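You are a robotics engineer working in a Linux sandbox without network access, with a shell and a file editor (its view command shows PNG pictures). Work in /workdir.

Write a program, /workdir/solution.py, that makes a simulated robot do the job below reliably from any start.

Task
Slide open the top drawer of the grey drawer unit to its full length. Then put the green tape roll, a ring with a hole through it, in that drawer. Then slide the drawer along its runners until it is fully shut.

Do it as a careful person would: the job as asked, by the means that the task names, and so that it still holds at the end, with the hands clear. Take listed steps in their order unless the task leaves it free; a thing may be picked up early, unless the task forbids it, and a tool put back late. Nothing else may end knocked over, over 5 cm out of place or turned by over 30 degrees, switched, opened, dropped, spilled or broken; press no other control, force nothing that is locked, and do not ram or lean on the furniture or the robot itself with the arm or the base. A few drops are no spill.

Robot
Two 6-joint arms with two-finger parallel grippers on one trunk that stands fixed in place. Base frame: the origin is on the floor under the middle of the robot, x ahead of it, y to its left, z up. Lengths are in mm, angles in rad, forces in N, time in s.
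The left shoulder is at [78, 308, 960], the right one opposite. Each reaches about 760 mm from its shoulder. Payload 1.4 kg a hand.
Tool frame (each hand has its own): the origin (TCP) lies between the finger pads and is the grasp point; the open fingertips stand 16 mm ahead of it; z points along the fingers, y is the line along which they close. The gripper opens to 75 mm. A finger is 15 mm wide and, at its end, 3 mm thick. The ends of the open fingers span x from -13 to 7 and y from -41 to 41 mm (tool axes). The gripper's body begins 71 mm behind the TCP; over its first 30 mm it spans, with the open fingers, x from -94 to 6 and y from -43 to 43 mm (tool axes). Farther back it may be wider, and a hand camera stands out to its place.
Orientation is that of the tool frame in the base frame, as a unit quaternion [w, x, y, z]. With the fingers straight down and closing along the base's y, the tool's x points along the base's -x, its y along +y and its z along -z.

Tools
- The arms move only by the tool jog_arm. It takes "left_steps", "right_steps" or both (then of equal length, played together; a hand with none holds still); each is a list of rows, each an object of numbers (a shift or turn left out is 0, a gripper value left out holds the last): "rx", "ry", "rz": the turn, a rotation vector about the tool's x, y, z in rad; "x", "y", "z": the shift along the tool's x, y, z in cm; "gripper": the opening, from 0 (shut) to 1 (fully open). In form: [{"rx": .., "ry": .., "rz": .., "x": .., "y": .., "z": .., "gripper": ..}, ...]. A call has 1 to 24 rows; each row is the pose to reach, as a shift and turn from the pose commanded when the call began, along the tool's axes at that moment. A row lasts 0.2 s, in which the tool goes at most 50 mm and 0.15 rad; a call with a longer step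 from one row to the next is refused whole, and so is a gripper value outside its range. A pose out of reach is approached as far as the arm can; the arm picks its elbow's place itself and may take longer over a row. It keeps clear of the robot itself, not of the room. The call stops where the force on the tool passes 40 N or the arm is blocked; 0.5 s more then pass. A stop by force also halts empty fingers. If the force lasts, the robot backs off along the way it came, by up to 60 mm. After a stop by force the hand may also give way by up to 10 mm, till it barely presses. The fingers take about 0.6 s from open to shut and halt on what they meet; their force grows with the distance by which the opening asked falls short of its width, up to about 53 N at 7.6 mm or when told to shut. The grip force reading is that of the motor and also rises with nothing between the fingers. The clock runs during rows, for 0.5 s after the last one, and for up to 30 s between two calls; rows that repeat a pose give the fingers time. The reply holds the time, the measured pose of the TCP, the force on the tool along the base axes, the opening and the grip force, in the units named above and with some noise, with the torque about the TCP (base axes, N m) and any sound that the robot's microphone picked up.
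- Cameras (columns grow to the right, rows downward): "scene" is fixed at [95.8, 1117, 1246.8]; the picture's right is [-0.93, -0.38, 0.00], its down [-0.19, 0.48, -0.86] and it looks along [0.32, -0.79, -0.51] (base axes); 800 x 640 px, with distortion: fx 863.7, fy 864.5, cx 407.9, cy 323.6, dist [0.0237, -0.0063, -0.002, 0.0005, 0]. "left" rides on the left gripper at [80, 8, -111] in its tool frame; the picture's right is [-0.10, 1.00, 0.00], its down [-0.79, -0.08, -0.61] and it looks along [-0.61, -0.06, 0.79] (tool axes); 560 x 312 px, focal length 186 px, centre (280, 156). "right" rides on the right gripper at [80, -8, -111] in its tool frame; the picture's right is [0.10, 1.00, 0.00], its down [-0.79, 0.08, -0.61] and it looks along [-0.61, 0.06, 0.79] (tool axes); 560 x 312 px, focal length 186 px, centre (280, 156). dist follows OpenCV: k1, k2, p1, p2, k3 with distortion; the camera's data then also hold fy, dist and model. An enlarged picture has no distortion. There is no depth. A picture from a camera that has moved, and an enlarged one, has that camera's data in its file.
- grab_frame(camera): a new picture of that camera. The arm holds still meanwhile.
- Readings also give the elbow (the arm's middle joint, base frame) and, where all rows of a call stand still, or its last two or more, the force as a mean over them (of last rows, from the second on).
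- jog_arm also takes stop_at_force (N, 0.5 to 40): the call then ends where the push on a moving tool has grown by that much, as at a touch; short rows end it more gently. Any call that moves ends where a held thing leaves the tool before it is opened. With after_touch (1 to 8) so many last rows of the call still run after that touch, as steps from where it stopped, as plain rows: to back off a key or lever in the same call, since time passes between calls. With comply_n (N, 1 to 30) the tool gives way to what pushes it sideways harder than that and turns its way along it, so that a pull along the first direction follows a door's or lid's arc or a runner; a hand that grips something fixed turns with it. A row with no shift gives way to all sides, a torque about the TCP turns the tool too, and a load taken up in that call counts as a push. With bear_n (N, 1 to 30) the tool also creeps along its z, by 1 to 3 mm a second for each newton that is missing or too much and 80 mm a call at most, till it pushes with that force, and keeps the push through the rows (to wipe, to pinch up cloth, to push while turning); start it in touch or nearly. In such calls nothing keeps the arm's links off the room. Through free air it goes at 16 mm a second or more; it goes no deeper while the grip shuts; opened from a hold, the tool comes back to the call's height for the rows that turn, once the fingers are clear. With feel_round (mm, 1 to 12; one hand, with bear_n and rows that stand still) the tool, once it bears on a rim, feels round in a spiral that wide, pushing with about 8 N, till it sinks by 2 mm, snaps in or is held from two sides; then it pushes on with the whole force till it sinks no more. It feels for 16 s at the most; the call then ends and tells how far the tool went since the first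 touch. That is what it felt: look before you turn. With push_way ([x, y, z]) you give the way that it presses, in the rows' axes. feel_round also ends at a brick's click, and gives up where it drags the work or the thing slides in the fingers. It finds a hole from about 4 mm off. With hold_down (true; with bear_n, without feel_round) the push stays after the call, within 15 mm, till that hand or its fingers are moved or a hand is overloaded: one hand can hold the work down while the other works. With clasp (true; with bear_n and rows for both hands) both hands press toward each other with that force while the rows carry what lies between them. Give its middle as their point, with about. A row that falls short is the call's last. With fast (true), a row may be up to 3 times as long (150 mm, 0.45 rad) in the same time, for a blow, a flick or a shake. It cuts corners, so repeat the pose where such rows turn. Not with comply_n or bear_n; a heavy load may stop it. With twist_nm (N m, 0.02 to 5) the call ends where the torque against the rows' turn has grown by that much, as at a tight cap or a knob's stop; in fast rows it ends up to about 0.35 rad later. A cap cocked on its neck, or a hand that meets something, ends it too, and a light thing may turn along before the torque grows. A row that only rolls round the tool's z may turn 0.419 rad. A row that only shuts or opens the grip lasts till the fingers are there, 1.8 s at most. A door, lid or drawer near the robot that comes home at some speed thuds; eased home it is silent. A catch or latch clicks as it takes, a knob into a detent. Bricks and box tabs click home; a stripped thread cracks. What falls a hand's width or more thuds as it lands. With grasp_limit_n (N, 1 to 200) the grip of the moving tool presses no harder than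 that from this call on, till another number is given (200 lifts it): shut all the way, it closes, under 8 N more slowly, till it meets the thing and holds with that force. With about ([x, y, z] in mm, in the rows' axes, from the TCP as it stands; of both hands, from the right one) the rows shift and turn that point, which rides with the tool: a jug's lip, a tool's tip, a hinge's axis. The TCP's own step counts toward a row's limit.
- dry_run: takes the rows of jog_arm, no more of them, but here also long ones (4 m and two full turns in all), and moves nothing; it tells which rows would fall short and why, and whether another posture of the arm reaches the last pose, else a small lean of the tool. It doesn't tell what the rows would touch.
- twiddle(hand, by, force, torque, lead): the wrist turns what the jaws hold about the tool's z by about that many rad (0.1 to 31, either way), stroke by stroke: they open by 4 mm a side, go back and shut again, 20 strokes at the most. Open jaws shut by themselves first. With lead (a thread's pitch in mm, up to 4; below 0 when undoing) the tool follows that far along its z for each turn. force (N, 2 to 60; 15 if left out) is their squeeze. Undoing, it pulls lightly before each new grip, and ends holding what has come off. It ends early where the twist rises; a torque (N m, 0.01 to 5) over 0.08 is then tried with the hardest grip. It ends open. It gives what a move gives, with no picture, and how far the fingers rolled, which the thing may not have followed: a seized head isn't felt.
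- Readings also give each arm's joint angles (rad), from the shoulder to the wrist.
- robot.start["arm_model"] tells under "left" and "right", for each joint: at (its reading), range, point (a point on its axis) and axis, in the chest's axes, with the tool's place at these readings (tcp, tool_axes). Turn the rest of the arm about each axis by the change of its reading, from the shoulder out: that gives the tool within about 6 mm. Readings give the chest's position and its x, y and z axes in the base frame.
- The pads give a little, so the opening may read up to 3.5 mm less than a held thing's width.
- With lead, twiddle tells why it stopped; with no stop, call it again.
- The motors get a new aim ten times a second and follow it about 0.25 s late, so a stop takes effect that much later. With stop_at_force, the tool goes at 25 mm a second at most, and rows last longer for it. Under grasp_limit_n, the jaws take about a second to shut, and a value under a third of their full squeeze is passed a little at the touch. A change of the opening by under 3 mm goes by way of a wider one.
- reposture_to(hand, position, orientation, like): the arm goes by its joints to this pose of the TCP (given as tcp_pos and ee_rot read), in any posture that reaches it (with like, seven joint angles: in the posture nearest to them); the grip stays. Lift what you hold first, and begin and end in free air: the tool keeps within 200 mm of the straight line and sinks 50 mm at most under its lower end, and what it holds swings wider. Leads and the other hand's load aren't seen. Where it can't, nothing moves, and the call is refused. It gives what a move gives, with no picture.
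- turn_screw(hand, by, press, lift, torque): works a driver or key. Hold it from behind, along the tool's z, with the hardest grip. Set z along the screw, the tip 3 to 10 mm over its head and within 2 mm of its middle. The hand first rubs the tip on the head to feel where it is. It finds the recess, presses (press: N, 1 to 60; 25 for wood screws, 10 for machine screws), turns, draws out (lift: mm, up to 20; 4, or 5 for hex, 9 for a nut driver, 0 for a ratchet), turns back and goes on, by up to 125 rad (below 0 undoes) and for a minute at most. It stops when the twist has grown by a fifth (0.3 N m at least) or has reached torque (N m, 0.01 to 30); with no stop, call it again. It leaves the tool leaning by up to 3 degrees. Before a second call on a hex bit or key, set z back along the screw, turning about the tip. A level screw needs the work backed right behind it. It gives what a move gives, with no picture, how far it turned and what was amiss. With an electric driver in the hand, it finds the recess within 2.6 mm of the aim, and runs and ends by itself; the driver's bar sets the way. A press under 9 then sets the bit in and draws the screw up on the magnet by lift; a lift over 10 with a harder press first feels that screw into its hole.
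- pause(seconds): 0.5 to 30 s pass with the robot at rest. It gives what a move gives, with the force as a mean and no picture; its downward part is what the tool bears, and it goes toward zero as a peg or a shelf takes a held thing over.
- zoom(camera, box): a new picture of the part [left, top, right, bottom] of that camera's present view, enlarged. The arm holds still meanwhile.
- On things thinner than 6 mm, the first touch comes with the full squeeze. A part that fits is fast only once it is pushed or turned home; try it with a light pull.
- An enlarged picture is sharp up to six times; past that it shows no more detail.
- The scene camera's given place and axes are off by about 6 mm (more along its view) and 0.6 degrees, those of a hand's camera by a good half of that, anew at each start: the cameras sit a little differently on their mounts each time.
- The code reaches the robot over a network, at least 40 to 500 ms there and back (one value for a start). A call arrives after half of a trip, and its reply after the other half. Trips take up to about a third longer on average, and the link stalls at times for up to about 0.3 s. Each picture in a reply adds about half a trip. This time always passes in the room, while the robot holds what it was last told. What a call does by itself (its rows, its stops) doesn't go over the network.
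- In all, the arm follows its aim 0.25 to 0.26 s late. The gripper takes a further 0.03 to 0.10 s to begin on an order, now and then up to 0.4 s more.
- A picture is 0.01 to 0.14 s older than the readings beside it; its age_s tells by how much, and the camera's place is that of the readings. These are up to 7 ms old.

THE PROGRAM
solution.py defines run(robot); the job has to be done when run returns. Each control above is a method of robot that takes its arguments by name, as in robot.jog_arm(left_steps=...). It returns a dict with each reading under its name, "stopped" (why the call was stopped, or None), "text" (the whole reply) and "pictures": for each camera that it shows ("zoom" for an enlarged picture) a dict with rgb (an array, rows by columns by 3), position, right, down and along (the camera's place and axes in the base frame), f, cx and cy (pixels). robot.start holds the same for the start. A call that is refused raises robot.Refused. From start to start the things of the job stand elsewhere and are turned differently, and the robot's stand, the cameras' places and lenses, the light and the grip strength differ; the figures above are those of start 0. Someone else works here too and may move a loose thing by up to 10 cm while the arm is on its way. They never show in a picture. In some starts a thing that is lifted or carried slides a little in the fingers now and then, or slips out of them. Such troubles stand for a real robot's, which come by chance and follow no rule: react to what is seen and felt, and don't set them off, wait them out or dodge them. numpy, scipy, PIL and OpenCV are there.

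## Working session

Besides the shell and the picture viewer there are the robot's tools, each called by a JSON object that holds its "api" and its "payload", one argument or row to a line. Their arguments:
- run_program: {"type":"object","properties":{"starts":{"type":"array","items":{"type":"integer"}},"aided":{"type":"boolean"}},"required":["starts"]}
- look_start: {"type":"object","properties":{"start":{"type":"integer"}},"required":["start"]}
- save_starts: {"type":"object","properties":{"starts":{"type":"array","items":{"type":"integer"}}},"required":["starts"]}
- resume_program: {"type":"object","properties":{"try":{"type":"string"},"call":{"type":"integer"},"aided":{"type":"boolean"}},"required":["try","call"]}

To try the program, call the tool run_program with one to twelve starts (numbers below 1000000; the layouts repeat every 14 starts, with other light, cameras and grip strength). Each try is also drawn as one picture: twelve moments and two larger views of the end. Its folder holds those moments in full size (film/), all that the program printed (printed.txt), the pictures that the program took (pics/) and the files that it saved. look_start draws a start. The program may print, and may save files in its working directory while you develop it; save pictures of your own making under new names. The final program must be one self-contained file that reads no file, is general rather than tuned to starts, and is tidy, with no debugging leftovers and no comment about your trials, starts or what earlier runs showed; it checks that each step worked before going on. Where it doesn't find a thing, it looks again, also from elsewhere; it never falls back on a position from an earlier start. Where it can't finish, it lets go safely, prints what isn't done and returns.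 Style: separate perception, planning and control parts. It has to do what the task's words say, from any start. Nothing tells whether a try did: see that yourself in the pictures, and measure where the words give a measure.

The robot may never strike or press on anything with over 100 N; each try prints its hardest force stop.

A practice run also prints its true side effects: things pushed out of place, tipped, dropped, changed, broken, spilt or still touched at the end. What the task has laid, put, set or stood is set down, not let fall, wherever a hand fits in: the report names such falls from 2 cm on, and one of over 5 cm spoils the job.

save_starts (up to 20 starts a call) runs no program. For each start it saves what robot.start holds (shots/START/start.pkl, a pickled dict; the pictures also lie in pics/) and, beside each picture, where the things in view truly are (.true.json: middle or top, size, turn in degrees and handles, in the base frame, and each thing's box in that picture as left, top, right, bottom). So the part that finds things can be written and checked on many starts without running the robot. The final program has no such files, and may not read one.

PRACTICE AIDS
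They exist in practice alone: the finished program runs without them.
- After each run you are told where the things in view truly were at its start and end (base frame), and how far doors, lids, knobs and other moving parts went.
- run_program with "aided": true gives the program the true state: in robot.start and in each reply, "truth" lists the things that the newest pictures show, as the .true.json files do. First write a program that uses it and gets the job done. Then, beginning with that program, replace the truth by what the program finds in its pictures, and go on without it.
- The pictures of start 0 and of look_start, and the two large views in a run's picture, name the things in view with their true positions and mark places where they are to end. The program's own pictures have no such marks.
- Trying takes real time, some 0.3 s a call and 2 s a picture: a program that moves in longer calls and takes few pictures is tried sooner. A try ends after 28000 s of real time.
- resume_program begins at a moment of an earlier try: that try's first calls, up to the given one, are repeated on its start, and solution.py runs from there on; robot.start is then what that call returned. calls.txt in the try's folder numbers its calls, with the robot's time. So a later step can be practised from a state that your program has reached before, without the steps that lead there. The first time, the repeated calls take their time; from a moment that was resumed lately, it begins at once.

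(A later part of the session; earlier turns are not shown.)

```bash
cd /workdir; cat src/c_plan.py
```

```text
# ======================================================================================
# Planning
# ======================================================================================

class Survey:
    """Where the unit stands, how far it is open, and how far each arm's readings are off."""

    def __init__(self):
        self.unit = np.eye(4)
        self.opening, self.opening_doubt = 0.0, 0.1
        self.sightings = []
        self.errors = {}

    def add(self, side, reading, seen):
        """Take in that the tool, read at one pose, was seen at another (unit frame)."""
        self.sightings.append((reading, seen))
        read, saw = np.array(self.sightings).swapaxes(0, 1)
        a, b = (p[:, :3, 3] - p[:, :3, 3].mean(axis=0) for p in (read, saw))
        by_places = (a.T @ b)[:2, :2] / (5.0 ** 2 * np.sqrt(len(a)))
        by_axes = (read[:, :3, :3] @ saw[:, :3, :3].swapaxes(1, 2)).mean(axis=0)[:2, :2] / (2 * 0.04 ** 2)
        fit = by_places + by_axes
        axes = turn(Z * np.arctan2(fit[1, 0] - fit[0, 1], fit[0, 0] + fit[1, 1]))
        self.unit = pose(axes, (read[:, :3, 3] - saw[:, :3, 3] @ axes.T).mean(axis=0) * (1, 1, 0))
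        true = self.unit @ seen
        self.errors[side] = pose(true[:3, :3] @ reading[:3, :3].T, true[:3, 3] - reading[:3, 3])

    def error(self, side):
        return self.errors.get(side, np.eye(4))

    def doubts(self, side, reading):
        """How far the tool may be turned and shifted from where it is reckoned to be."""
        if side not in self.errors:
            return 0.06, 22.0
        distance, angle = gap_between(self.sightings[-1][0], reading)
        change = min(1.0, distance / 600 + angle / 3)
        return 0.015 + 0.025 * change, 4.0 + 8.0 * change

    def in_unit(self, side, reading):
        error = self.error(side)
        return inverse(self.unit) @ pose(error[:3, :3] @ reading[:3, :3], reading[:3, 3] + error[:3, 3])

    def as_read(self, side, poses):
        error, result = self.error(side), self.unit @ poses
        result[..., :3, :3] = error[:3, :3].T @ result[..., :3, :3]
        result[..., :3, 3] -= error[:3, 3]
        return result

    def full_opening(self):
        """How far the drawer can come out: to the end of its runners, or to the robot's column."""
        x, y, _ = inverse(self.unit)[:3, 3]
        limits = [TRAVEL]
        for front, half_width in ((BAR_RADIUS, BAR_HALF), (FRONT, HALF_WIDTH)):
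            aside = max(0.0, abs(y) - half_width)
            if aside < COLUMN_RADIUS:
                limits.append(x - np.sqrt(COLUMN_RADIUS ** 2 - aside ** 2) - front)
        return min(limits)


class ArmModel:
    """An arm's joints: base yaw, three pitches, wrist yaw and roll."""
    SHOULDER_OUT, UPPER_ARM, FOREARM, ELBOW_SET, WRIST = 20.0, 264.0, 252.2, 0.24, 74.0
    TCP_FROM_WRIST = np.array([44.0, 0.0, 166.3])
    LIMITS = np.array([[-1.45, 2.0], [0.0, 3.0], [-1.47, 1.47], [-1.4, 1.4], [-1.98, 1.98]])

    def __init__(self, description, chest):
        self.base = np.array([*description["point"][0][:2], description["point"][1][2]]) + chest

    def solve(self, poses):
        """For tool poses as read: in joint range, shoulder-to-wrist stretch, and balls round the links."""
        x, z = poses[:, :3, 0], poses[:, :3, 2]
        wrist = poses[:, :3, 3] - poses[:, :3, :3] @ self.TCP_FROM_WRIST
        out = normed((wrist - self.base) * (1, 1, 0))
        across = np.cross(Z, out)
        hand = normed(z - across * dot(z, across)[:, None])
        under = np.cross(across, hand)
        shoulder, knuckle = self.base + self.SHOULDER_OUT * out, wrist - self.WRIST * hand
        stretch = np.linalg.norm(knuckle - shoulder, axis=1)

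        def pitch(v):
            return np.arctan2(dot(v, out), v[:, 2])

        a, b = self.UPPER_ARM, self.FOREARM
        bend = np.arccos(np.clip((stretch ** 2 - a ** 2 - b ** 2) / (2 * a * b), -1, 1))
        lift = pitch(knuckle - shoulder) - np.arctan2(b * np.sin(bend), a + b * np.cos(bend))
        joints = np.c_[lift, bend + self.ELBOW_SET, pitch(hand) % (2 * np.pi) - lift - bend - self.ELBOW_SET,
                       np.arcsin(np.clip(dot(z, across), -1, 1)),
                       np.arctan2(dot(np.cross(under, x), z), dot(under, x))]
        in_range = ((joints > self.LIMITS[:, 0]) & (joints < self.LIMITS[:, 1])).all(axis=1)
        elbow = shoulder + a * (np.sin(lift)[:, None] * out + np.cos(lift)[:, None] * Z)
        balls = [(wrist - 65 * under, 48), (knuckle, 55)]
        balls += [(elbow + share * (knuckle - elbow), 52) for share in (0, 0.2, 0.4, 0.6, 0.8)]
        balls += [(shoulder + share * (elbow - shoulder), 45) for share in (0.5, 0.75)]
        centres, radii = zip(*balls)
        return in_range, stretch, np.stack(centres, axis=1), np.array(radii)


def hand_balls(width):
    """Balls (centre in the tool frame, radius with a margin) that cover the hand."""
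    half = width / 2
    paired = [(0, half + 1.5, 10, 6), (-5, half + 4, -15, 14), (-22, half + 6, -25, 14),
              (-42, half + 8, -42, 16), (-62, half + 10, -50, 20), (-86, half + 10, -58, 22),
              (2, half + 14, -60, 20), (-2, 36, -80, 22), (-86, 36, -80, 22)]
    single = [(-44, 0, -115, 42), (-44, 0, -165, 42), (88, 0, -121, 29), (40, 0, -120, 18)]
    balls = np.array(paired + [(x, -y, z, r) for x, y, z, r in paired] + single, float)
    return balls[:, :3], balls[:, 3]


def box_distances(points, boxes):
    beyond = np.maximum(boxes[:, 0] - points[..., None, :], points[..., None, :] - boxes[:, 1])
    return (np.linalg.norm(np.maximum(beyond, 0), axis=-1) + np.minimum(beyond.max(axis=-1), 0)).min(axis=-1)


def longest_run(values, good):
    """The first and last value of the longest unbroken run of good ones."""
    labels, _ = ndimage.label(good)
    run = values[labels == np.bincount(labels)[1:].argmax() + 1]
    return run[0], run[-1]


def first_of(options, good):
    return options[good.argmax()] if good.any() else None


PAST_SHUT = 25.0


@dataclass
class Hold:
    """A grip on a part of the drawer: the tool's pose is origin shifted along x, from low to high.

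    It is taken at start; if that is None, at the drawer's opening. The fingers come open to width,
    from depth behind it.
    """
    origin: np.ndarray
    thickness: float
    width: float
    depth: float = 55.0
    low: float = 0.0
    high: float = 0.0
    start: float | None = None
    worth: float = 0.0

    @property
    def spot(self):
        return tuple(self.origin[:3, 3])

    def at(self, x):
        return shifted(self.origin, X * x)

    def room(self, sense, x):
        return self.high - x if sense > 0 else x - self.low


class Planner:
    """Poses and ways for one arm, in the unit frame."""
    LANE_HALF, BODY_MARGIN = 330.0, 22.0
    EASY_STRETCH, FAR_STRETCH, FULL_STRETCH = 502.0, 509.0, 514.0
    CLUTTER_TOP = TRAY_FLOOR + 55

    def __init__(self, side, model, survey):
        self.side, self.model, self.survey = side, model, survey

    def margins(self, poses, width=FULL_OPENING, stretch=EASY_STRETCH, boxes=None, tray=None):
        """For each pose, the least room left to any obstacle; -inf where the arm can't take it."""
        poses = np.reshape(poses, (-1, 4, 4))
        in_range, stretches, links, link_radii = self.model.solve(self.survey.as_read(self.side, poses))
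        centres, hand_radii = hand_balls(width)
        hand = centres @ poses[:, :3, :3].swapaxes(1, 2) + poses[:, None, :3, 3]
        balls = np.concatenate([hand, apply(inverse(self.survey.unit), links)], axis=1)
        in_base = apply(self.survey.unit, balls)
        room = np.min([box_distances(balls, unit_boxes(self.survey.opening) if boxes is None else boxes),
                       box_distances(in_base, PLATFORM) - self.BODY_MARGIN,
                       np.linalg.norm(in_base[..., :2], axis=-1) - COLUMN_RADIUS], axis=0)
        beside = self.LANE_HALF - abs(hand[..., 1])
        if tray is not None:
            beside = np.minimum(beside, np.hypot(tray.room_at(hand), np.maximum(hand[..., 2] - self.CLUTTER_TOP, 0)))
        room[:, :len(centres)] = np.minimum(room[:, :len(centres)], beside)
        room = (room - np.r_[hand_radii, link_radii]).min(axis=1)
        return np.where(in_range & (stretches <= stretch), room, -np.inf)

    def free(self, *args, **options):
        return self.margins(*args, **options) >= 0

    def base(self):
        return apply(inverse(self.survey.unit), self.model.base)

    def facing(self, point):
        return azimuth_of(point - self.base())

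    def ways(self, start, goal, width):
        """Lists of poses to pass from start to goal that keep clear; roomy and short ones first."""
        boxes = unit_boxes(self.survey.opening, 2 * self.survey.opening_doubt)

        def room(*stops):
            return self.margins(poses_through(stops, 12.0), width, self.FULL_STRETCH, boxes).min()

        def exits(end, needed):
            out = heading(self.facing(end[:3, 3]))
            options = [shifted(end, Z * up + out * away) for up in (0, 45, 100, 160, 230) for away in (0, 70, -70, 140)]
            return options[:1] + [option for option in options[1:] if room(end, option) >= needed]

        def length(stops):
            return sum(gap_between(a, b)[0] for a, b in itertools.pairwise([start, *stops, goal]))

        ends = self.margins([start, goal], width, np.inf, boxes)
        tight = np.where(np.isfinite(ends), np.minimum(ends - 2, 10.0), 10.0)
        pairs = sorted(itertools.product(exits(start, tight[0]), exits(goal, tight[1])), key=length)
        facing = self.facing((start[:3, 3] + goal[:3, 3]) / 2)
        hubs = [pose(leaning(facing, 0.3), self.base() * (1, 1, 0) + out * heading(facing) + Z * height)
                for out, height in itertools.product((380.0, 450.0), (720.0, 800.0))]
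        detours = sorted(((a, hub, b) for a, b in pairs[::5] for hub in hubs), key=length)
        direct = pairs[:1] if gap_between(start, goal)[0] < 70 else []
        for options, needed in ((direct, tight.min()), (pairs, 15.0), (pairs, tight.min()), (detours, tight.min())):
            for stops in options:
                if room(*stops) >= needed:
                    yield [b for a, b in itertools.pairwise([start, *stops, goal]) if not np.allclose(a, b)] or [goal]

    def parking(self, home):
        """A folded pose, turned from the other arm as far as the lane or the home pose shows room."""
        facings = np.pi + np.linspace(0.4, -1.0, 8) * (1 if self.side == "left" else -1)
        aside = abs(self.base()[1] + 300 * np.sin(facings))
        facing = facings[(aside <= max(self.LANE_HALF - 45, abs(home[1, 3]), aside.min())).argmax()]
        return pose(leaning(facing, 0.0), self.base() + 200 * heading(facing) + 40 * Z)

    def stroke_margins(self, hold, xs, boxes):
        """The room left at places along a hold, both in the grip and drawn back from it."""
        return np.min([self.margins([backed(hold.at(x), back) for x in xs], hold.width, boxes=boxes)
                       for back in (0, hold.depth)], axis=0)

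    def front_holds(self, sense, tool):
        """The grips on the handle's bar and over the drawer's front that give a stroke out (1) or in (-1)."""
        rolls = (-np.pi / 2, np.pi / 2)
        holds = [Hold(pose(leaning(np.pi, lean, roll), Z * BAR_HEIGHTS[0]), 2 * BAR_RADIUS, 38.0)
                 for lean in np.radians(np.arange(20, 56, 5)) for roll in rolls]
        holds += [Hold(pose(leaning(np.pi, 0.0, roll), ((FRONT + TRAY_FRONT) / 2, y, TRAY_RIM - 4)),
                       FRONT - TRAY_FRONT, 66.0, 72.0) for y in (-120.0, -60.0, 0.0, 60.0, 120.0) for roll in rolls]
        openings, opening = np.arange(-PAST_SHUT, TRAVEL + 61, 5.0), self.survey.opening
        for hold in holds:
            on_bar = hold.origin[0, 3] == 0
            margins = self.stroke_margins(hold, openings, unit_boxes(0.0, 0.0 if on_bar else 20.0))
            good = np.where(on_bar & (openings < 0), np.isfinite(margins), margins >= 0)
            if not good.any():
                continue
            hold.low, hold.high = longest_run(openings, good)
            room = hold.high - opening if sense > 0 else opening - hold.low + 100 * (hold.low < -10)
            if hold.low + 10 <= opening <= hold.high - 25 and room > (100 if sense > 0 else 30):
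                hold.worth = 150 + room + hold.high / 100 - 15 * gap_between(tool, hold.origin)[1]
                yield hold

    def wall_holds(self, sense):
        """The grips on the side walls of the tray that give a stroke out (1) or in (-1)."""
        xs, opening = np.arange(0.0, TRAVEL, 5.0), self.survey.opening
        wanted = self.survey.full_opening() - opening + 60 if sense > 0 else opening
        for y, azimuth, lean in itertools.product((-1, 1), (np.pi, 0.0), (0.0, 0.2, -0.2)):
            origin = pose(leaning(azimuth, lean), (0, y * (WALL_INNER + WALL_OUTER) / 2, TRAY_RIM - 14))
            hold = Hold(origin, WALL_OUTER - WALL_INNER, 52.0)
            follows = self.stroke_margins(hold, xs, unit_boxes(2 * TRAVEL) + 10 * X) >= 0
            if not follows.any():
                continue
            hold.low, hold.high = longest_run(xs, follows)
            grips = self.stroke_margins(hold, xs, unit_boxes(opening, 20.0)) >= 0
            starts = xs[grips & (xs >= hold.low) & (xs <= min(hold.high, TRAY_FRONT + opening - 35))]
            if not len(starts):
                continue
            hold.start = starts[abs(starts - (hold.low + hold.high - sense * wanted) / 2).argmin()]
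            if hold.room(sense, hold.start) > 40:
                stretch = self.model.solve(self.survey.as_read(self.side, hold.at(hold.start)[None]))[1][0]
                hold.worth = (min(hold.room(sense, hold.start), wanted + 30) / 3 - max(0.0, stretch - 460)
                              - 25 * abs(lean) - 10 * (azimuth == 0))
                yield hold

    def holds(self, sense, tool):
        return [*self.front_holds(sense, tool), *self.wall_holds(sense)]

    def view_of(self, target, distance):
        """A pose from which the camera sees a point just past the fingertips, or None."""
        options = []
        for swing, lean in itertools.product((0.0, 0.5, -0.5), (0.0, 0.2, 0.4, 0.6, 0.8)):
            axes = leaning(self.facing(target) + swing, lean)
            options.append(pose(axes, target - axes @ (80 - 0.36 * distance, 0, 0.93 * distance - 111)))
        return first_of(options, self.margins(options) > 10)

    def tray_view(self, x):
        """A pose that shows both walls of the open tray, with the picture's long side along it; or None."""
        near, options = np.sign(self.base()[1]), []
        for lean, height, side, along in itertools.product(
                (0.25, 0.12, 0.0), (850, 820, 790), (near, -near), (0, -30, 30, -60, 60)):
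            axes = leaning(-side * np.pi / 2, -lean)
            eye = np.array([x + along, side * (WALL_OUTER - (height - TRAY_RIM) * np.tan(lean)), height])
            options.append(pose(axes, eye - axes @ (80, 0, -111)))
        return first_of(options, self.margins(options, 0.0) > 10)

    def grasps(self, centre):
        """Grasps across a roll that lies flat, the most upright first."""
        swings = np.radians([0, 15, -15, 30, -30, 50, -50, 70, -70, 90, -90])
        options = []
        for lean, swing in itertools.product(np.radians(np.arange(0, 43, 2.5)), swings):
            axes = leaning(self.facing(centre) + swing, lean)
            place = centre - axes @ (-1.5, 0, 9)
            place[2] = centre[2] - TAPE_HEIGHT / 2 + 4 + 16 * np.cos(lean) + 7 * np.sin(lean)
            options.append(pose(axes, place))
        return options

    def grasp(self, centre, tray=None):
        """The most upright grasp across a roll that lies flat, or None."""
        options = self.grasps(centre)
        return first_of(options, self.free(options, tray=tray) & self.free([backed(p, 70) for p in options]))

    def hook(self, centre):
        """A pose with the shut fingertips on a far roll, in the mouth of its hole if they get there; or None."""
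        facing, options = self.facing(centre), []
        roll = np.sign(np.sin(facing)) * -1.7
        for short, lean in sorted(itertools.product((0, 3, 6, 10, 15, 20, 24), np.arange(35, 61, 2.5)), key=sum):
            axes = leaning(facing, np.radians(lean), roll)
            options.append(pose(axes, centre - short * heading(facing) + Z * TAPE_HEIGHT / 2 - axes @ (-3, 0, 16)))
        return first_of(options, self.free(options, 0.0, self.FAR_STRETCH)
                        & self.free([backed(p, 60) for p in options], 0.0))

    def nearer_spot(self, centre):
        """The closest spot well inside the unit's top where a roll is easy to grasp, or None."""
        xs, ys = np.meshgrid(np.arange(FRONT - 52, BACK, -8.0), np.arange(-HALF_WIDTH + 50, HALF_WIDTH - 49, 8.0))
        spots = np.c_[xs.ravel(), ys.ravel(), np.full(xs.size, centre[2])]
        spots = spots[np.argsort(np.linalg.norm(spots - centre, axis=1))]
        options = [pose(leaning(self.facing(spot), lean), spot + Z * 12)
                   for lean in np.radians([38, 41]) for spot in spots]
        return first_of(np.vstack([spots, spots]), self.free(options))

    def set_down(self, axes, held, tray):
        """The tool's pose that rests the held roll on the freest part of the tray, or None."""
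        xs, ys = np.meshgrid(np.arange(FRONT + 60, TRAY_FRONT + tray.opening - 50, 12.0), np.arange(-108.0, 109.0, 12.0))
        spots = np.c_[xs.ravel(), ys.ravel(), np.full(xs.size, TRAY_FLOOR)]
        spots = spots[tray.room_at(spots) > TAPE_RADIUS + 6]
        best, best_worth = None, -np.inf
        for swing in np.radians(np.arange(-90, 91, 15)) if len(spots) else ():
            turned = pose(turn(Z * swing) @ axes)
            tape = held.seen_from(turned)
            options = np.array([shifted(turned, spot + Z * tape.half_height() - tape.centre) for spot in spots])
            clear = np.min([self.margins([shifted(p, Z * up) for p in options], tray=tray)
                            for up in (0.0, 40.0, 130.0)], axis=0)
            worth = (np.minimum(tray.room_at(spots) - TAPE_RADIUS, 35) + 3 * np.minimum(clear, 6)
                     - 6 * abs(swing) - 0.03 * spots[:, 0])
            worth[clear < 0] = -np.inf
            if worth.max() > best_worth:
                best, best_worth = options[worth.argmax()], worth.max()
        return best
```

```bash
cd /workdir; cat src/d_ctl.py
```

```text
# ======================================================================================
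# Control
# ======================================================================================

class Arm:
    """One arm with its camera. Poses here are as the motors read them, in the base frame.

    The joints are soft, so the pose commanded (aim) is kept apart from the pose reached (tool).
    """

    def __init__(self, robot, side):
        self.robot, self.side = robot, side
        self.mount_error = np.zeros(3)
        self.usual_lag = np.zeros(3)
        self.finger_views, self.clicks, self.adrift = [], 0, False
        self._read(robot.start)
        self.home = self.aim = self.tool
        self.size = robot.start["pictures"][side]["rgb"].shape[1::-1]

    def _read(self, reply):
        w, x, y, z = reply[f"{self.side}_ee_rot"]
        self.tool = pose(Rotation.from_quat([x, y, z, w]).as_matrix(), reply[f"{self.side}_tcp_pos"])
        self.force = np.array(reply[f"{self.side}_contact_force"], float)
        self.width = reply[f"{self.side}_gripper_width"]
        self.clicks += "click" in reply.get("text", "")

    def _steps(self, aims, width=None):
        rows = []
        for step in inverse(self.aim) @ np.reshape(aims, (-1, 4, 4)):
            values = [*step[:3, 3] / 10, *turn_vector(step[:3, :3])]
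            rows.append(dict(zip(("x", "y", "z", "rx", "ry", "rz"), map(float, values))))
            if width is not None:
                rows[-1]["gripper"] = width / FULL_OPENING
        return {f"{self.side}_steps": rows}

    @property
    def lag(self):
        return self.aim[:3, 3] - self.tool[:3, 3]

    @property
    def here(self):
        """The pose from which to plan small steps: the place reached, the axes commanded."""
        return shifted(self.aim, -self.lag)

    def follow(self, aims, width=None):
        """Command poses, one a row. Tells whether all were in reach; raises Trouble at a stop."""
        for first in range(0, len(aims), 24):
            rows = [self.aim, *aims[first:first + 24]]
            reply = self.robot.jog_arm(**self._steps(rows[1:], width))
            self._read(reply)
            if reply["stopped"]:
                self.aim, self.adrift = self.tool, True
                raise Trouble(f"the {self.side} arm {reply['stopped']}")
            short = re.search(r"out of reach.*?row (\d+)(?:.*?short by ([\d.]+) mm)?", reply["text"])
            if short:
                asked, before = rows[int(short[1])], rows[int(short[1]) - 1]
                back = line_of_poses(asked, before, 1.0, 0.003)
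                self.aim = back[min(int(float(short[2] or 50)), len(back) - 1)]
                self.adrift = True
                return False
            self.aim = rows[-1]
        return True

    def can_pass(self, stops):
        rows = poses_through([self.aim, *stops], 1000.0, 1.0)
        return "fall short" not in self.robot.dry_run(**self._steps(rows))["text"]

    def push(self, by, step):
        """Shift the aim, whatever the tool makes of it. Tells whether that was in reach."""
        return self.follow(line_of_poses(self.aim, shifted(self.aim, by), step))

    def relax(self):
        """Take back what the aim has run ahead of the tool."""
        if np.linalg.norm(self.usual_lag - self.lag) > 8:
            self.push(self.usual_lag - self.lag, 6.0)

    def move(self, stops, step=30.0, within=6.0, width=None):
        """Go in straight lines through stops, and correct what the soft joints leave over."""
        goal = stops[-1][:3, 3]
        far = np.linalg.norm(goal - self.tool[:3, 3]) > 60
        lead = self.usual_lag if far else self.lag
        self.follow(poses_through([self.aim] + [shifted(stop, lead) for stop in stops], step), width)
        if far and self.adrift and gap_between(self.aim, self.tool)[1] > 0.025:
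            self.aim, self.usual_lag, self.adrift = self.tool, np.zeros(3), False
            self.follow(line_of_poses(self.aim, stops[-1], step))
        for gain in (1.0, 0.9, 0.8, 0.7):
            miss = goal - self.tool[:3, 3]
            pressing = np.linalg.norm(self.lag - self.usual_lag) > 22 or -self.force @ normed(miss) > 18
            if np.linalg.norm(miss) <= within or pressing or not self.push(gain * miss, step):
                break
        if np.linalg.norm(goal - self.tool[:3, 3]) > within + 10:
            self.relax()
            raise Trouble(f"the {self.side} arm did not reach its goal")
        if far:
            self.usual_lag += 0.5 * (self.lag - self.usual_lag)

    def set_fingers(self, width):
        self.follow([self.aim], width)
        return self.width

    def view(self, around=None, times=1.0):
        """A picture of the whole view, or enlarged around a pixel."""
        half = np.array(self.size) / 2
        middle = half if around is None else np.clip(around, half / times, 2 * half - half / times)
        box = [int(round(v)) for v in (*middle - half / times, *middle + half / times)]
        picture = self.robot.zoom(camera=self.side, box=box)["pictures"]["zoom"]
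        if around is None and self.width > FULL_OPENING - 1 and len(self.finger_views) < 4:
            self.finger_views.append(View(picture, self.tool))
            self.mount_error = mount_error(self.finger_views)
        return View(picture, self.tool, self.mount_error, self.width)
```

```bash
cd /workdir; cat src/e_job.py
```

```text
# ======================================================================================
# The job
# ======================================================================================

class Job:
    """The steps of the job. Poses here are in the unit frame."""

    def __init__(self, robot):
        self.robot = robot
        self.survey = Survey()
        self.arms = {side: Arm(robot, side) for side in ("left", "right")}
        chest = np.array(robot.start["chest position"])
        self.planners = {side: Planner(side, ArmModel(robot.start["arm_model"][side], chest), self.survey)
                         for side in self.arms}
        self.side, self.parked, self.misses = None, set(), Counter()
        self.tray = self.wide_view = self.held = None

    # ---- The working arm ----

    @property
    def arm(self):
        return self.arms[self.side]

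    @property
    def planner(self):
        return self.planners[self.side]

    @property
    def tool(self):
        return self.survey.in_unit(self.side, self.arm.tool)

    @property
    def here(self):
        return self.survey.in_unit(self.side, self.arm.here)

    def move(self, *stops, **options):
        self.arm.move([self.survey.as_read(self.side, stop) for stop in stops], **options)

    def travel(self, goal, width=None):
        """Go to a pose by a way that keeps clear of the unit and of the robot itself."""
        for stops in itertools.islice(self.planner.ways(self.here, goal, max(width or 0, self.arm.width)), 8):
            if self.arm.can_pass(self.survey.as_read(self.side, np.array(stops))):
                return self.move(*stops, width=width)
        raise Trouble(f"no clear way for the {self.side} arm")

    def go_home(self):
        self.travel(self.survey.in_unit(self.side, self.arm.home), FULL_OPENING)

    def use(self, side):
        """Work with one arm from now on, with the other folded out of its way."""
        for other in set(self.arms) - {side} - self.parked:
            if other == self.side:
                self.go_home()
            arm = self.arms[other]
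            parking = self.planners[other].parking(self.survey.in_unit(other, arm.home))
            arm.move([raised(arm.here, 900.0), self.survey.as_read(other, parking)], 45.0, 30.0)
            self.parked.add(other)
        self.side = side
        if side in self.parked:
            self.arm.move([raised(self.arm.home, 900.0)], 45.0, 30.0)
            self.parked.remove(side)

    def plan_with_either(self, plan):
        """Make a plan with the working arm or else the other one, and take that arm."""
        for side in sorted(self.arms, key=lambda side: side != self.side):
            result = plan(self.planners[side])
            if result is not None:
                self.use(side)
                return result
        return None

    # ---- Looking ----

    def look(self):
        """Take a picture and fit the unit to it. Tells whether the fit is good."""
        survey = self.survey
        self.wide_view = view = self.arm.view()
        doubts = survey.doubts(self.side, view.tool)
        fit = fit_unit(view, UnitFit(self.tool, survey.opening), *doubts, survey.opening_doubt)
        if fit is None or fit.score < 40 or fit.share < 0.5:
            return False
        survey.add(self.side, view.tool, fit.tool)
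        survey.opening = fit.opening
        return True

    def look_from(self, goal, width=None):
        """Go to a pose and look; if the unit is not made out, again from close by."""
        for aside in ((0, 0, 0), (0, 0, 25), (15, 20, 45), (15, -20, 45)):
            self.travel(shifted(goal, aside), width)
            if self.look():
                return
        raise Trouble("the drawer unit was not made out")

    def find_unit(self):
        for swing, lean in ((0.0, 0.0), (0.0, 0.3), (0.6, 0.2), (-0.6, 0.2), (0.0, -0.25)):
            sightings = []
            for side, arm in self.arms.items():
                if swing or lean:
                    arm.move([pose(leaning(swing, lean), arm.home[:3, 3] + 30 * Z)], within=40.0)
                view = arm.view()
                sightings.append((search_unit(view) or UnitFit(view.tool, 0.0), side, view.tool))
            fit, side, reading = max(sightings, key=lambda entry: entry[0].score * entry[0].share)
            if fit.score > 45 and fit.share > 0.6:
                self.survey.add(side, reading, fit.tool)
                self.survey.errors.clear()
                return
        raise Trouble("the drawer unit was not found")

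    def look_into_drawer(self, share):
        """Look down on the open drawer, from a share of the way between its back and its front."""
        goal = self.planner.tray_view(share * (TRAY_FRONT + self.survey.opening))
        if goal is None:
            raise Trouble("no place to look into the drawer from")
        self.look_from(goal, 0.0)
        return self.wide_view, self.tool @ self.wide_view.mount

    def tape_in(self, view):
        return find_tape(view, self.tool @ view.mount, self.survey.opening)

    def locate_tape(self):
        """Find the roll: from here, by the scene camera, then from over the top and the tray."""
        tape = self.tape_in(self.arm.view())
        if tape is None:
            rows, columns = self.robot.start["pictures"]["scene"]["rgb"].shape[:2]
            view = View(self.robot.zoom(camera="scene", box=[0, 0, columns, rows])["pictures"]["zoom"])
            tape = find_tape(view, inverse(self.survey.unit) @ view.camera, self.survey.opening)
        for target in ((-150, 0, TOP), (100, 0, TRAY_FLOOR), (-250, 0, TOP), (280, 0, TRAY_FLOOR)):
            goal = None if tape else self.planner.view_of(np.array(target), 370.0)
            if goal is not None:
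                self.travel(goal, FULL_OPENING)
                self.look()
                tape = self.tape_in(self.wide_view)
        if tape is None:
            raise Trouble("the green tape roll was not found")
        floor = TOP if tape.centre[2] > (TOP + TRAY_RIM) / 2 else TRAY_FLOOR
        return Tape(np.r_[tape.centre[:2], floor + TAPE_HEIGHT / 2], Z)

    def close_view(self, point):
        """An enlarged picture around a point given in the tool frame."""
        return self.arm.view(self.wide_view.project(self.wide_view.mount, point), 2.0)

    def sight_tape(self, expected):
        """The roll seen from close by. Raises Trouble if it is not about where expected."""
        view = self.close_view(apply(inverse(self.tool), expected.centre))
        tape = find_tape_near(view, self.tool @ view.mount, expected, 5.0, 0.03)
        if tape is None:
            raise Trouble("the roll is not where it was seen")
        return tape

    # ---- Sliding the drawer ----

    def take_hold(self, hold):
        """Grip the drawer. Gives the place along the hold where that was."""
        survey = self.survey

        def place():
            return survey.opening if hold.start is None else hold.start

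        if self.side not in survey.errors:
            options = [backed(hold.at(place()), distance) for distance in (130, 110, 90, 70)]
            self.look_from(options[np.minimum(self.planner.margins(options), 10).argmax()], FULL_OPENING)
        if hold.start is None and survey.opening_doubt > 5:
            self.look_from(raised(backed(hold.at(place()), hold.depth), PANEL_TOP + 45), hold.width)
            survey.opening_doubt = 4.0
        self.look_from(backed(hold.at(place()), hold.depth), hold.width)
        try:
            self.move(backed(hold.at(place()), hold.depth - 25), step=12.0, within=3.0)
            self.move(hold.at(place()), step=8.0, within=4.0)
            if not 7 < self.arm.set_fingers(0.0) < hold.thickness + 6:
                raise Trouble("the grip on the drawer missed")
        except Trouble:
            self.let_go(hold)
            raise
        self.arm.relax()
        return place()

    def let_go(self, hold):
        self.arm.set_fingers(hold.width)
        self.move(backed(self.here, hold.depth), step=15.0, within=9.0)

    def slide(self, sense, room):
        """Take the held drawer out (1) or in (-1), no farther than room. Tells whether it met its stop.

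        On the way out the arm's links run ahead with the aim, so there the aim is held to the room.
        """
        arm, survey = self.arm, self.survey
        way, begun, opening, clicks = sense * survey.unit[:3, 0], arm.tool[:3, 3], survey.opening, arm.clicks
        end, survey.opening_doubt = survey.full_opening() if sense > 0 else 0.0, 10.0
        went, running_lag = 0.0, 32.0
        while (spare := room - went - (arm.lag @ way if sense > 0 else 0.0)) > 5:
            left, caught = sense * (end - survey.opening), sense > 0 and survey.opening < 15
            if caught:
                advance, step = 55.0, 2.5
            elif left > 45:
                advance, step = left - 30, 10.0
            else:
                advance, step = np.clip((27 + arm.force @ way) / 1.6, 5.0, 12.0), 2.5
            advance, before = min(advance, spare), went
            try:
                in_reach = arm.push(way * advance, step)
            finally:
                went = (arm.tool[:3, 3] - begun) @ way
                survey.opening = float(np.clip(opening + sense * went, 0, TRAVEL))
            if arm.width < 5:
                raise Trouble("the drawer slipped from the fingers")
            if sense < 0 and arm.clicks > clicks:
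                arm.push(way * 6, 2.0)
                return True
            if went > 10 and went - before > 0.7 * advance:
                running_lag = arm.lag @ way
            if arm.lag @ way > running_lag + 24 or -arm.force @ way > 22 or np.linalg.norm(arm.force) > 30:
                return left <= 45
            if not in_reach:
                break
        return False

    def choose_hold(self, sense):
        """The best hold for a stroke. The working arm comes first, a spot that gave trouble last."""
        options = [(hold.worth + 800 * (side == self.side) - 500 * self.misses[side, hold.spot], side, hold)
                   for side, planner in self.planners.items()
                   for hold in planner.holds(sense, self.survey.in_unit(side, self.arms[side].tool))]
        if not options:
            raise Trouble("no hold on the drawer is in reach")
        return max(options, key=lambda option: option[0])[1:]

    def stroke(self, sense):
        """One stroke out (sense 1) or in (-1). Tells whether the drawer came to its stop."""
        side, hold = self.choose_hold(sense)
        try:
            self.use(side)
            place = self.take_hold(hold)
        except Trouble:
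            self.misses[side, hold.spot] += 1
            raise
        try:
            return self.slide(sense, hold.room(sense, place))
        finally:
            self.arm.relax()
            self.let_go(hold)

    def open_drawer(self):
        if not any(self.stroke(1) for _ in range(6)):
            raise Trouble("the drawer did not come to its stop")
        views = [self.look_into_drawer(share) for share in (0.55, 0.25)]
        full = self.survey.full_opening()
        if self.survey.opening < full - 10:
            raise Trouble(f"the drawer is only {self.survey.opening:.0f} mm open")
        if full < TRAVEL - 10:
            print(f"  the drawer's front is against the robot's column, about {full:.0f} of {TRAVEL:.0f} mm out")
        self.survey.opening, self.survey.opening_doubt = full, 2.0
        self.tray = TrayMap(full)
        for view, camera in views:
            self.tray.add(view, camera)

    def shut_drawer(self):
        for _ in range(6):
            if self.stroke(-1) or self.survey.opening < 30:
                self.look_from(self.here)
                if self.survey.opening < 4:
                    return
        raise Trouble(f"the drawer is still {self.survey.opening:.0f} mm open")

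    # ---- Moving the roll ----

    def close_in(self, tape, goal, distances):
        """Approach a pose that was planned for the roll, and follow what the camera shows of the roll."""
        offset = goal[:3, 3] - tape.centre
        for distance in distances:
            tape = self.sight_tape(tape)
            goal = pose(goal[:3, :3], tape.centre + offset)
            if not np.isfinite(self.planner.margins(goal, stretch=Planner.FULL_STRETCH)[0]):
                raise Trouble("the roll lies farther off than it seemed")
            self.move(backed(goal, distance), step=8.0, within=2.0)
        return tape, goal

    def drag_nearer(self, tape, press):
        """Draw a roll that lies too far for a grasp closer, with the fingertips in its hole."""
        hook = self.plan_with_either(lambda planner: planner.hook(tape.centre))
        spot = self.planner.nearer_spot(tape.centre)
        if hook is None or spot is None:
            raise Trouble("the roll is out of reach")
        self.travel(backed(hook, 60), 0.0)
        self.look()
        try:
            tape, _ = self.close_in(tape, shifted(hook, Z * 6), (22.0, 0.0))
            way = self.survey.unit[:3, :3] @ (spot - tape.centre) * (1, 1, 0)
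            self.arm.push(-Z * press, 4.0)
            self.arm.push(way, 5.0)
            self.arm.push(Z * press, 6.0)
        finally:
            self.rise()

    def rise(self):
        above = shifted(self.here, Z * 25)
        self.move(above, backed(above, 45), step=10.0, within=12.0)

    def pick(self, tape):
        """Grasp the roll and lift it a little. Tells whether it was near enough for that."""
        tray = self.tray if tape.centre[2] < TRAY_RIM else None
        grasp = self.plan_with_either(lambda planner: planner.grasp(tape.centre, tray))
        if grasp is None:
            return False
        self.travel(backed(grasp, 70), FULL_OPENING)
        self.look()
        try:
            tape, grasp = self.close_in(tape, grasp, (28.0, 0.0))
            held = self.sight_tape(tape).seen_from(inverse(self.tool))
            if np.linalg.norm(held.centre - apply(inverse(grasp), tape.centre)) > 9:
                raise Trouble("the roll is not well between the fingers")
            if self.arm.set_fingers(0.0) < 2 * TAPE_RADIUS - 9:
                raise Trouble("the grasp on the roll missed")
        except Trouble:
            self.release()
            raise
        self.held = Tape(held.centre * (1, 0, 1), held.axis)
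        self.carry(shifted(self.here, Z * 24), step=5.0, within=10.0)
        return True

    def carry(self, *stops, **options):
        """Move with the roll, and see how it sits in the fingers then."""
        try:
            self.move(*stops, **options)
        finally:
            if self.arm.width < TAPE_RADIUS:
                self.held = None
        if self.held is None:
            raise Trouble("the roll slipped from the fingers")
        view = self.close_view(self.held.centre)
        self.held = find_tape_near(view, view.mount, self.held, 15.0, 0.2) or self.held

    def release(self):
        self.arm.set_fingers(FULL_OPENING)
        self.held = None
        self.rise()

    def lower_onto(self, floor):
        tape = self.held.seen_from(self.tool)
        self.move(shifted(self.here, Z * (floor - 2 + tape.half_height() - tape.centre[2])), step=5.0)
        self.release()

    def lay_in_drawer(self):
        here = self.here
        rest = self.planner.set_down(here[:3, :3], self.held, self.tray)
        if rest is None:
            raise Trouble("no free place in the drawer is in reach")
        over = raised(shifted(rest, Z * 80), here[2, 3])
        level = raised(here, over[2, 3])
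        inward = shifted(level, Y * (np.clip(level[1, 3], -110, 110) - level[1, 3]))
        self.carry(level, inward, over, shifted(rest, Z * 25), step=18.0)
        self.look()
        self.move(shifted(rest, Z * 15), step=8.0, within=4.0)
        self.lower_onto(TRAY_FLOOR)

    def stow_tape(self):
        for press in (18.0, 24.0, 30.0, 30.0):
            if self.held is not None:
                break
            tape = self.locate_tape()
            if not self.pick(tape):
                if tape.centre[2] < TRAY_RIM:
                    return
                self.drag_nearer(tape, press)
        if self.held is None:
            raise Trouble("the roll stays out of reach")
        self.lay_in_drawer()
        if self.locate_tape().centre[2] > TRAY_RIM:
            raise Trouble("the roll is not in the drawer")

    # ---- All steps ----

    def clear_hand(self):
        if self.held is not None:
            self.lower_onto(TOP if self.held.seen_from(self.tool).centre[0] < FRONT else TRAY_FLOOR)
        if self.side is not None:
            self.go_home()

    def attempt(self, step, tries):
        for _ in range(tries):
            try:
                step()
                return True
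            except (Trouble, self.robot.Refused) as trouble:
                print(f"  {trouble}")
        return False

    def run(self):
        steps = [("find the drawer unit", self.find_unit, 1),
                 ("open the top drawer fully", self.open_drawer, 4),
                 ("put the green tape roll in the drawer", self.stow_tape, 8),
                 ("shut the drawer", self.shut_drawer, 4)]
        while steps and self.attempt(*steps[0][1:]):
            print(f"Done: {steps.pop(0)[0]}")
        self.attempt(self.clear_hand, 2)
        for name, _, _ in steps:
            print(f"Not done: {name}")


def run(robot):
    Job(robot).run()
```

```bash
cd /workdir; cat dev/t8.py; cat dev/ed.py; cat dev/show.sh; cat dev/tr.sh; cat dev/drop.py; cat dev/trace.py; ls runs | tail -30
```

```text
import os; os.environ['OMP_NUM_THREADS']='1'; os.environ['OPENBLAS_NUM_THREADS']='1'
from dv import *
from multiprocessing import Pool
def one(run):
    R=rec(os.path.basename(run)); out=[]
    for r in R['rec']:
        if r['kind']=='unit' and r['fit']:
            o=UnitFit(**r['fit']); f=fit_unit(r['view'],UnitFit(**r['guess']),*r['doubt']); c=f.change_from(o); g=f.change_from(UnitFit(**r['guess']))
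            out.append((run[14:],r['n'],o.score,o.share,f.score,f.share,np.degrees(np.linalg.norm(c[:3])),np.linalg.norm(c[3:6]),np.degrees(g[:3]),g[3:],vars(f),r['doubt'],f.opening-r['now']))
    return out
if __name__=='__main__':
    runs=[r for r in sorted(glob.glob('/workdir/runs/'+sys.argv[1]+'_*')) if os.path.exists(r+'/rec.pkl')]
    with Pool(os.cpu_count()) as p: A=sum(p.map(one,runs),[])
    pickle.dump(A,open('t8.pkl','wb')); print(len(A),'mean score',np.mean([a[2] for a in A]),np.mean([a[4] for a in A]))
    for a in A:
        if a[6]>1 or a[7]>4: print(a[0],a[1],'old %.0f/%.2f new %.0f/%.2f diff %.1fdeg %.1fmm'%a[2:8],'chg',a[8],a[9])
import re
A,B,C,D,E,T=['/workdir/'+f for f in('src/a_head.py','src/b_see.py','src/c_plan.py','src/d_ctl.py','src/e_job.py','dev/trace.py')]
def sub(f,a,b):
    s=open(f).read(); assert s.count(a)==1,(f,s.count(a),a); open(f,'w').write(s.replace(a,b))
def fn(f,name,new,indent=4):
    """replace a def (with decorators kept) by new text"""
    s=open(f).read(); p=' '*indent
    m=list(re.finditer(r'^%sdef %s\(.*?(?=^\n+(?:%s| {0,%d})\S|\Z)'%(p,name,p,indent),s,re.S|re.M)); assert len(m)==1,(name,len(m))
    open(f,'w').write(s[:m[0].start()]+new.lstrip('\n')+s[m[0].end():])
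for d in "$@"; do echo "=== $d"; grep -E "^!!|\['|\[\"|dry|FIT None|stopped|blocked" $d/trace.txt | grep -v "heard: click'\]$" | sed 's/(the readings are.*//; s/approached as far as the arm can//' | cut -c1-220 | head -${N:-8}; grep FIT $d/trace.txt | awk '{printf "%s:%s/%s(%+.0f) ",$1,$4,$6,$8-$10} END{print ""}'; done
# tr.sh run from to : trace lines between two call numbers
awk -v a=$2 -v b=$3 '$1+0>=a&&$1~/^[0-9]+$/{on=1} $1+0>b&&$1~/^[0-9]+$/{exit} on' /workdir/runs/$1*/trace.txt | sed 's/(the readings are.*//; s/approached as far as the arm can//; s/np.float64//g' | cut -c1-200

# ---- development: let the roll go in mid-carry, once ----
_carry=Job.carry; _DROPPED=[]
def _dropping(s,*stops,**k):
    if len(stops)>1 and not _DROPPED:
        _DROPPED.append(1)
        path=poses_through([s.here,*stops[:-1]],5.0); x=[-40,10,60][int(s.robot.start['left_tcp_pos'][0]*10)%3]
        i=min(np.searchsorted(path[:,0,3],x),len(path)-1)
        s.move(path[i],step=18.0); _log('DROP at',s.tool[:3,3]); s.arm.set_fingers(75.); s.arm.set_fingers(0.); stops=stops[2:]
    return _carry(s,*stops,**k)
Job.carry=_dropping


# ---- development trace ----
import pickle as _pk, time as _tm
np.set_printoptions(precision=1, suppress=True, linewidth=170)
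_LOG=open('trace.txt','w'); _REC=[]; _JOB=[]; _TU=[]
def _log(*a): print(re.sub(r' +',' ',' '.join(map(str,a))).replace('[ ','[').replace('array',''),file=_LOG,flush=True)
def _truth(r):
    t=r.get('truth') or []; t=t['things'] if isinstance(t,dict) else t
    return {x['name']+('' if x['name']!='insulating tape' else str(x['centre'])):x for x in t}
def _lag(side,l,r,U):
    a=_JOB[0].arms[side].aim@pose(turn([l['rx'],l['ry'],l['rz']]),np.array([l['x'],l['y'],l['z']])*10); q=r[side+'_ee_rot']
    return 'lag',U[:3,:3].T@(a[:3,3]-r[side+'_tcp_pos']),np.degrees(turn_vector(Rotation.from_quat([*q[1:],q[0]]).as_matrix().T@a[:3,:3]))
class _Spy:
    def __init__(s,robot): s._r=robot; s.start=robot.start; s.Refused=robot.Refused; s.n=0; s.truth=None
    def __getattr__(s,name):
        def call(**k):
            s.n+=1; r=getattr(s._r,name)(**k)
            if name=='jog_arm':
                s.last=r
                side='left' if 'left_steps' in k else 'right'; rows=k[side+'_steps']; l=rows[-1]
                ex=[x for x in r['text'].split('\n') if not x.startswith(('left_','right_','t:','chest','stop')) and 'joints allow' not in x]
                U=_JOB[0].survey.unit
                _log(s.n,'t%.0f'%r['t'],side[0],len(rows),_JOB[0].survey.in_unit(side,pose(place=r[side+'_tcp_pos']))[:3,3],*_lag(side,l,r,U),'F',(U[:3,:3].T@r[side+'_contact_force']).round().astype(int),'w',r[side+'_gripper_width'],r['stopped'] or '',ex or '')
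            elif name=='dry_run':
                if 'short' in r['text']: _log(s.n,'dry',r['text'][24:130])
            else: s.truth=_truth(r)
            return r
        return call
def _wrap(name,show):
    f=globals()[name]
    def g(*a,**k):
        r=f(*a,**k); show(r,*a,**k); return r
    globals()[name]=g
def _pack(v): return dict(png=cv2.imencode('.png',v.rgb)[1],**{k:x for k,x in vars(v).items() if k not in('rgb','shade','hidden','colours')},hid=cv2.imencode('.png',v.hidden)[1])
def _fit(r,v,guess,*d):
    j=_JOB[0]
    if j.side is None: return
    now=j.robot.truth.get('top drawer unit drawer',{}).get('now')
    _REC.append(dict(n=j.robot.n,q=j.robot.last[j.side+'_joint angles'],side=j.side,now=now,kind='unit',view=_pack(v),guess=vars(guess),doubt=d,fit=r and vars(r)))
    c=r.change_from(guess) if r else np.zeros(7)
    _log(j.robot.n,'  FIT',r and 'score %.0f share %.2f open %.1f'%(r.score,r.share,r.opening),'true',now,'chg',np.degrees(c[:3]),c[3:],'yaw %.1f'%np.degrees(azimuth_of(j.survey.unit[:,0])),'mount',j.arm.mount_error)
def _tape(r,v,cam,*a):
    j=_JOB[0]; _REC.append(dict(n=j.robot.n,kind='tape',view=_pack(v),cam=cam,args=a,fit=r and vars(r)))
    tr=[(apply(inverse(_TU[0]),x['centre']),x['tilt']) for k,x in j.robot.truth.items() if k.startswith('insul')]
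    _log(j.robot.n,'  TAPE',r and (r.centre,r.axis.round(2).tolist()),'true',*tr)
def _held(r,v,cam,guess,hd,td):
    if td<0.1: return _tape(r,v,cam,_JOB[0].survey.opening)
    j=_JOB[0]; _REC.append(dict(n=j.robot.n,kind='held',view=_pack(v),guess=vars(guess),fit=r and vars(r)))
    _log(j.robot.n,'  HELD',r and (r.centre,r.axis.round(2).tolist()),'guess',guess.centre,guess.axis.round(2).tolist())
_wrap('fit_unit',_fit); _wrap('find_tape',_tape); _wrap('find_tape_near',_held)
def _note(cls,name):
    f=getattr(cls,name)
    def g(s,*a,**k):
        if cls is Job: _log('>>',name,*[round(x,2) for x in a if np.isscalar(x)])
        try: r=f(s,*a,**k)
        except Trouble as e: _log('!!',name,e); raise
        if name=='choose_hold': _log('   HOLD',r[0],r[1].low,r[1].high,r[1].origin[:3,3],r[1].origin[:3,2].round(2).tolist(),r[1].origin[:3,0].round(2).tolist(),r[1].start)
        if isinstance(r,np.ndarray) and r.ndim==2: _log('   ',name,s.side,r[:3,3],'lean %.0f az %.0f'%(np.degrees(np.arccos(min(1,-r[2,2]))),np.degrees(azimuth_of(-r[:,0]))))
        return r
    setattr(cls,name,g)
for _n in('stroke','choose_hold','take_hold','slide','look_into_drawer','locate_tape','drag_nearer','pick','lay_in_drawer','lower_onto','clear_hand'): _note(Job,_n)
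for _n in('grasp','hook','set_down'): _note(Planner,_n)
def run(robot):
    t=_truth(robot.start).get('top drawer unit drawer')
    if t: a=normed(t['axis']); _TU.append(pose(np.array([a,np.cross(Z,a),Z]).T,np.array(t['handles'][0])*(1,1,0)))
    j=Job(_Spy(robot)); _JOB.append(j)
    try: j.run()
    finally:
        _pk.dump(dict(rec=_REC,tray=j.tray and vars(j.tray),unit=j.survey.unit,true=_TU,model=robot.start['arm_model']),open('rec.pkl','wb')); _log('cpu',_tm.process_time())
013_start7
014_start2
014_start7
015_start1
015_start10
015_start13
015_start4
015_start5
015_start8
016_start16
016_start17
016_start18
016_start23
017_start28
017_start29
017_start32
017_start33
017_start34
017_start35
017_start36
017_start38
017_start39
017_start40
017_start41
018_start42
018_start44
018_start45
018_start48
018_start49
018_start51
```

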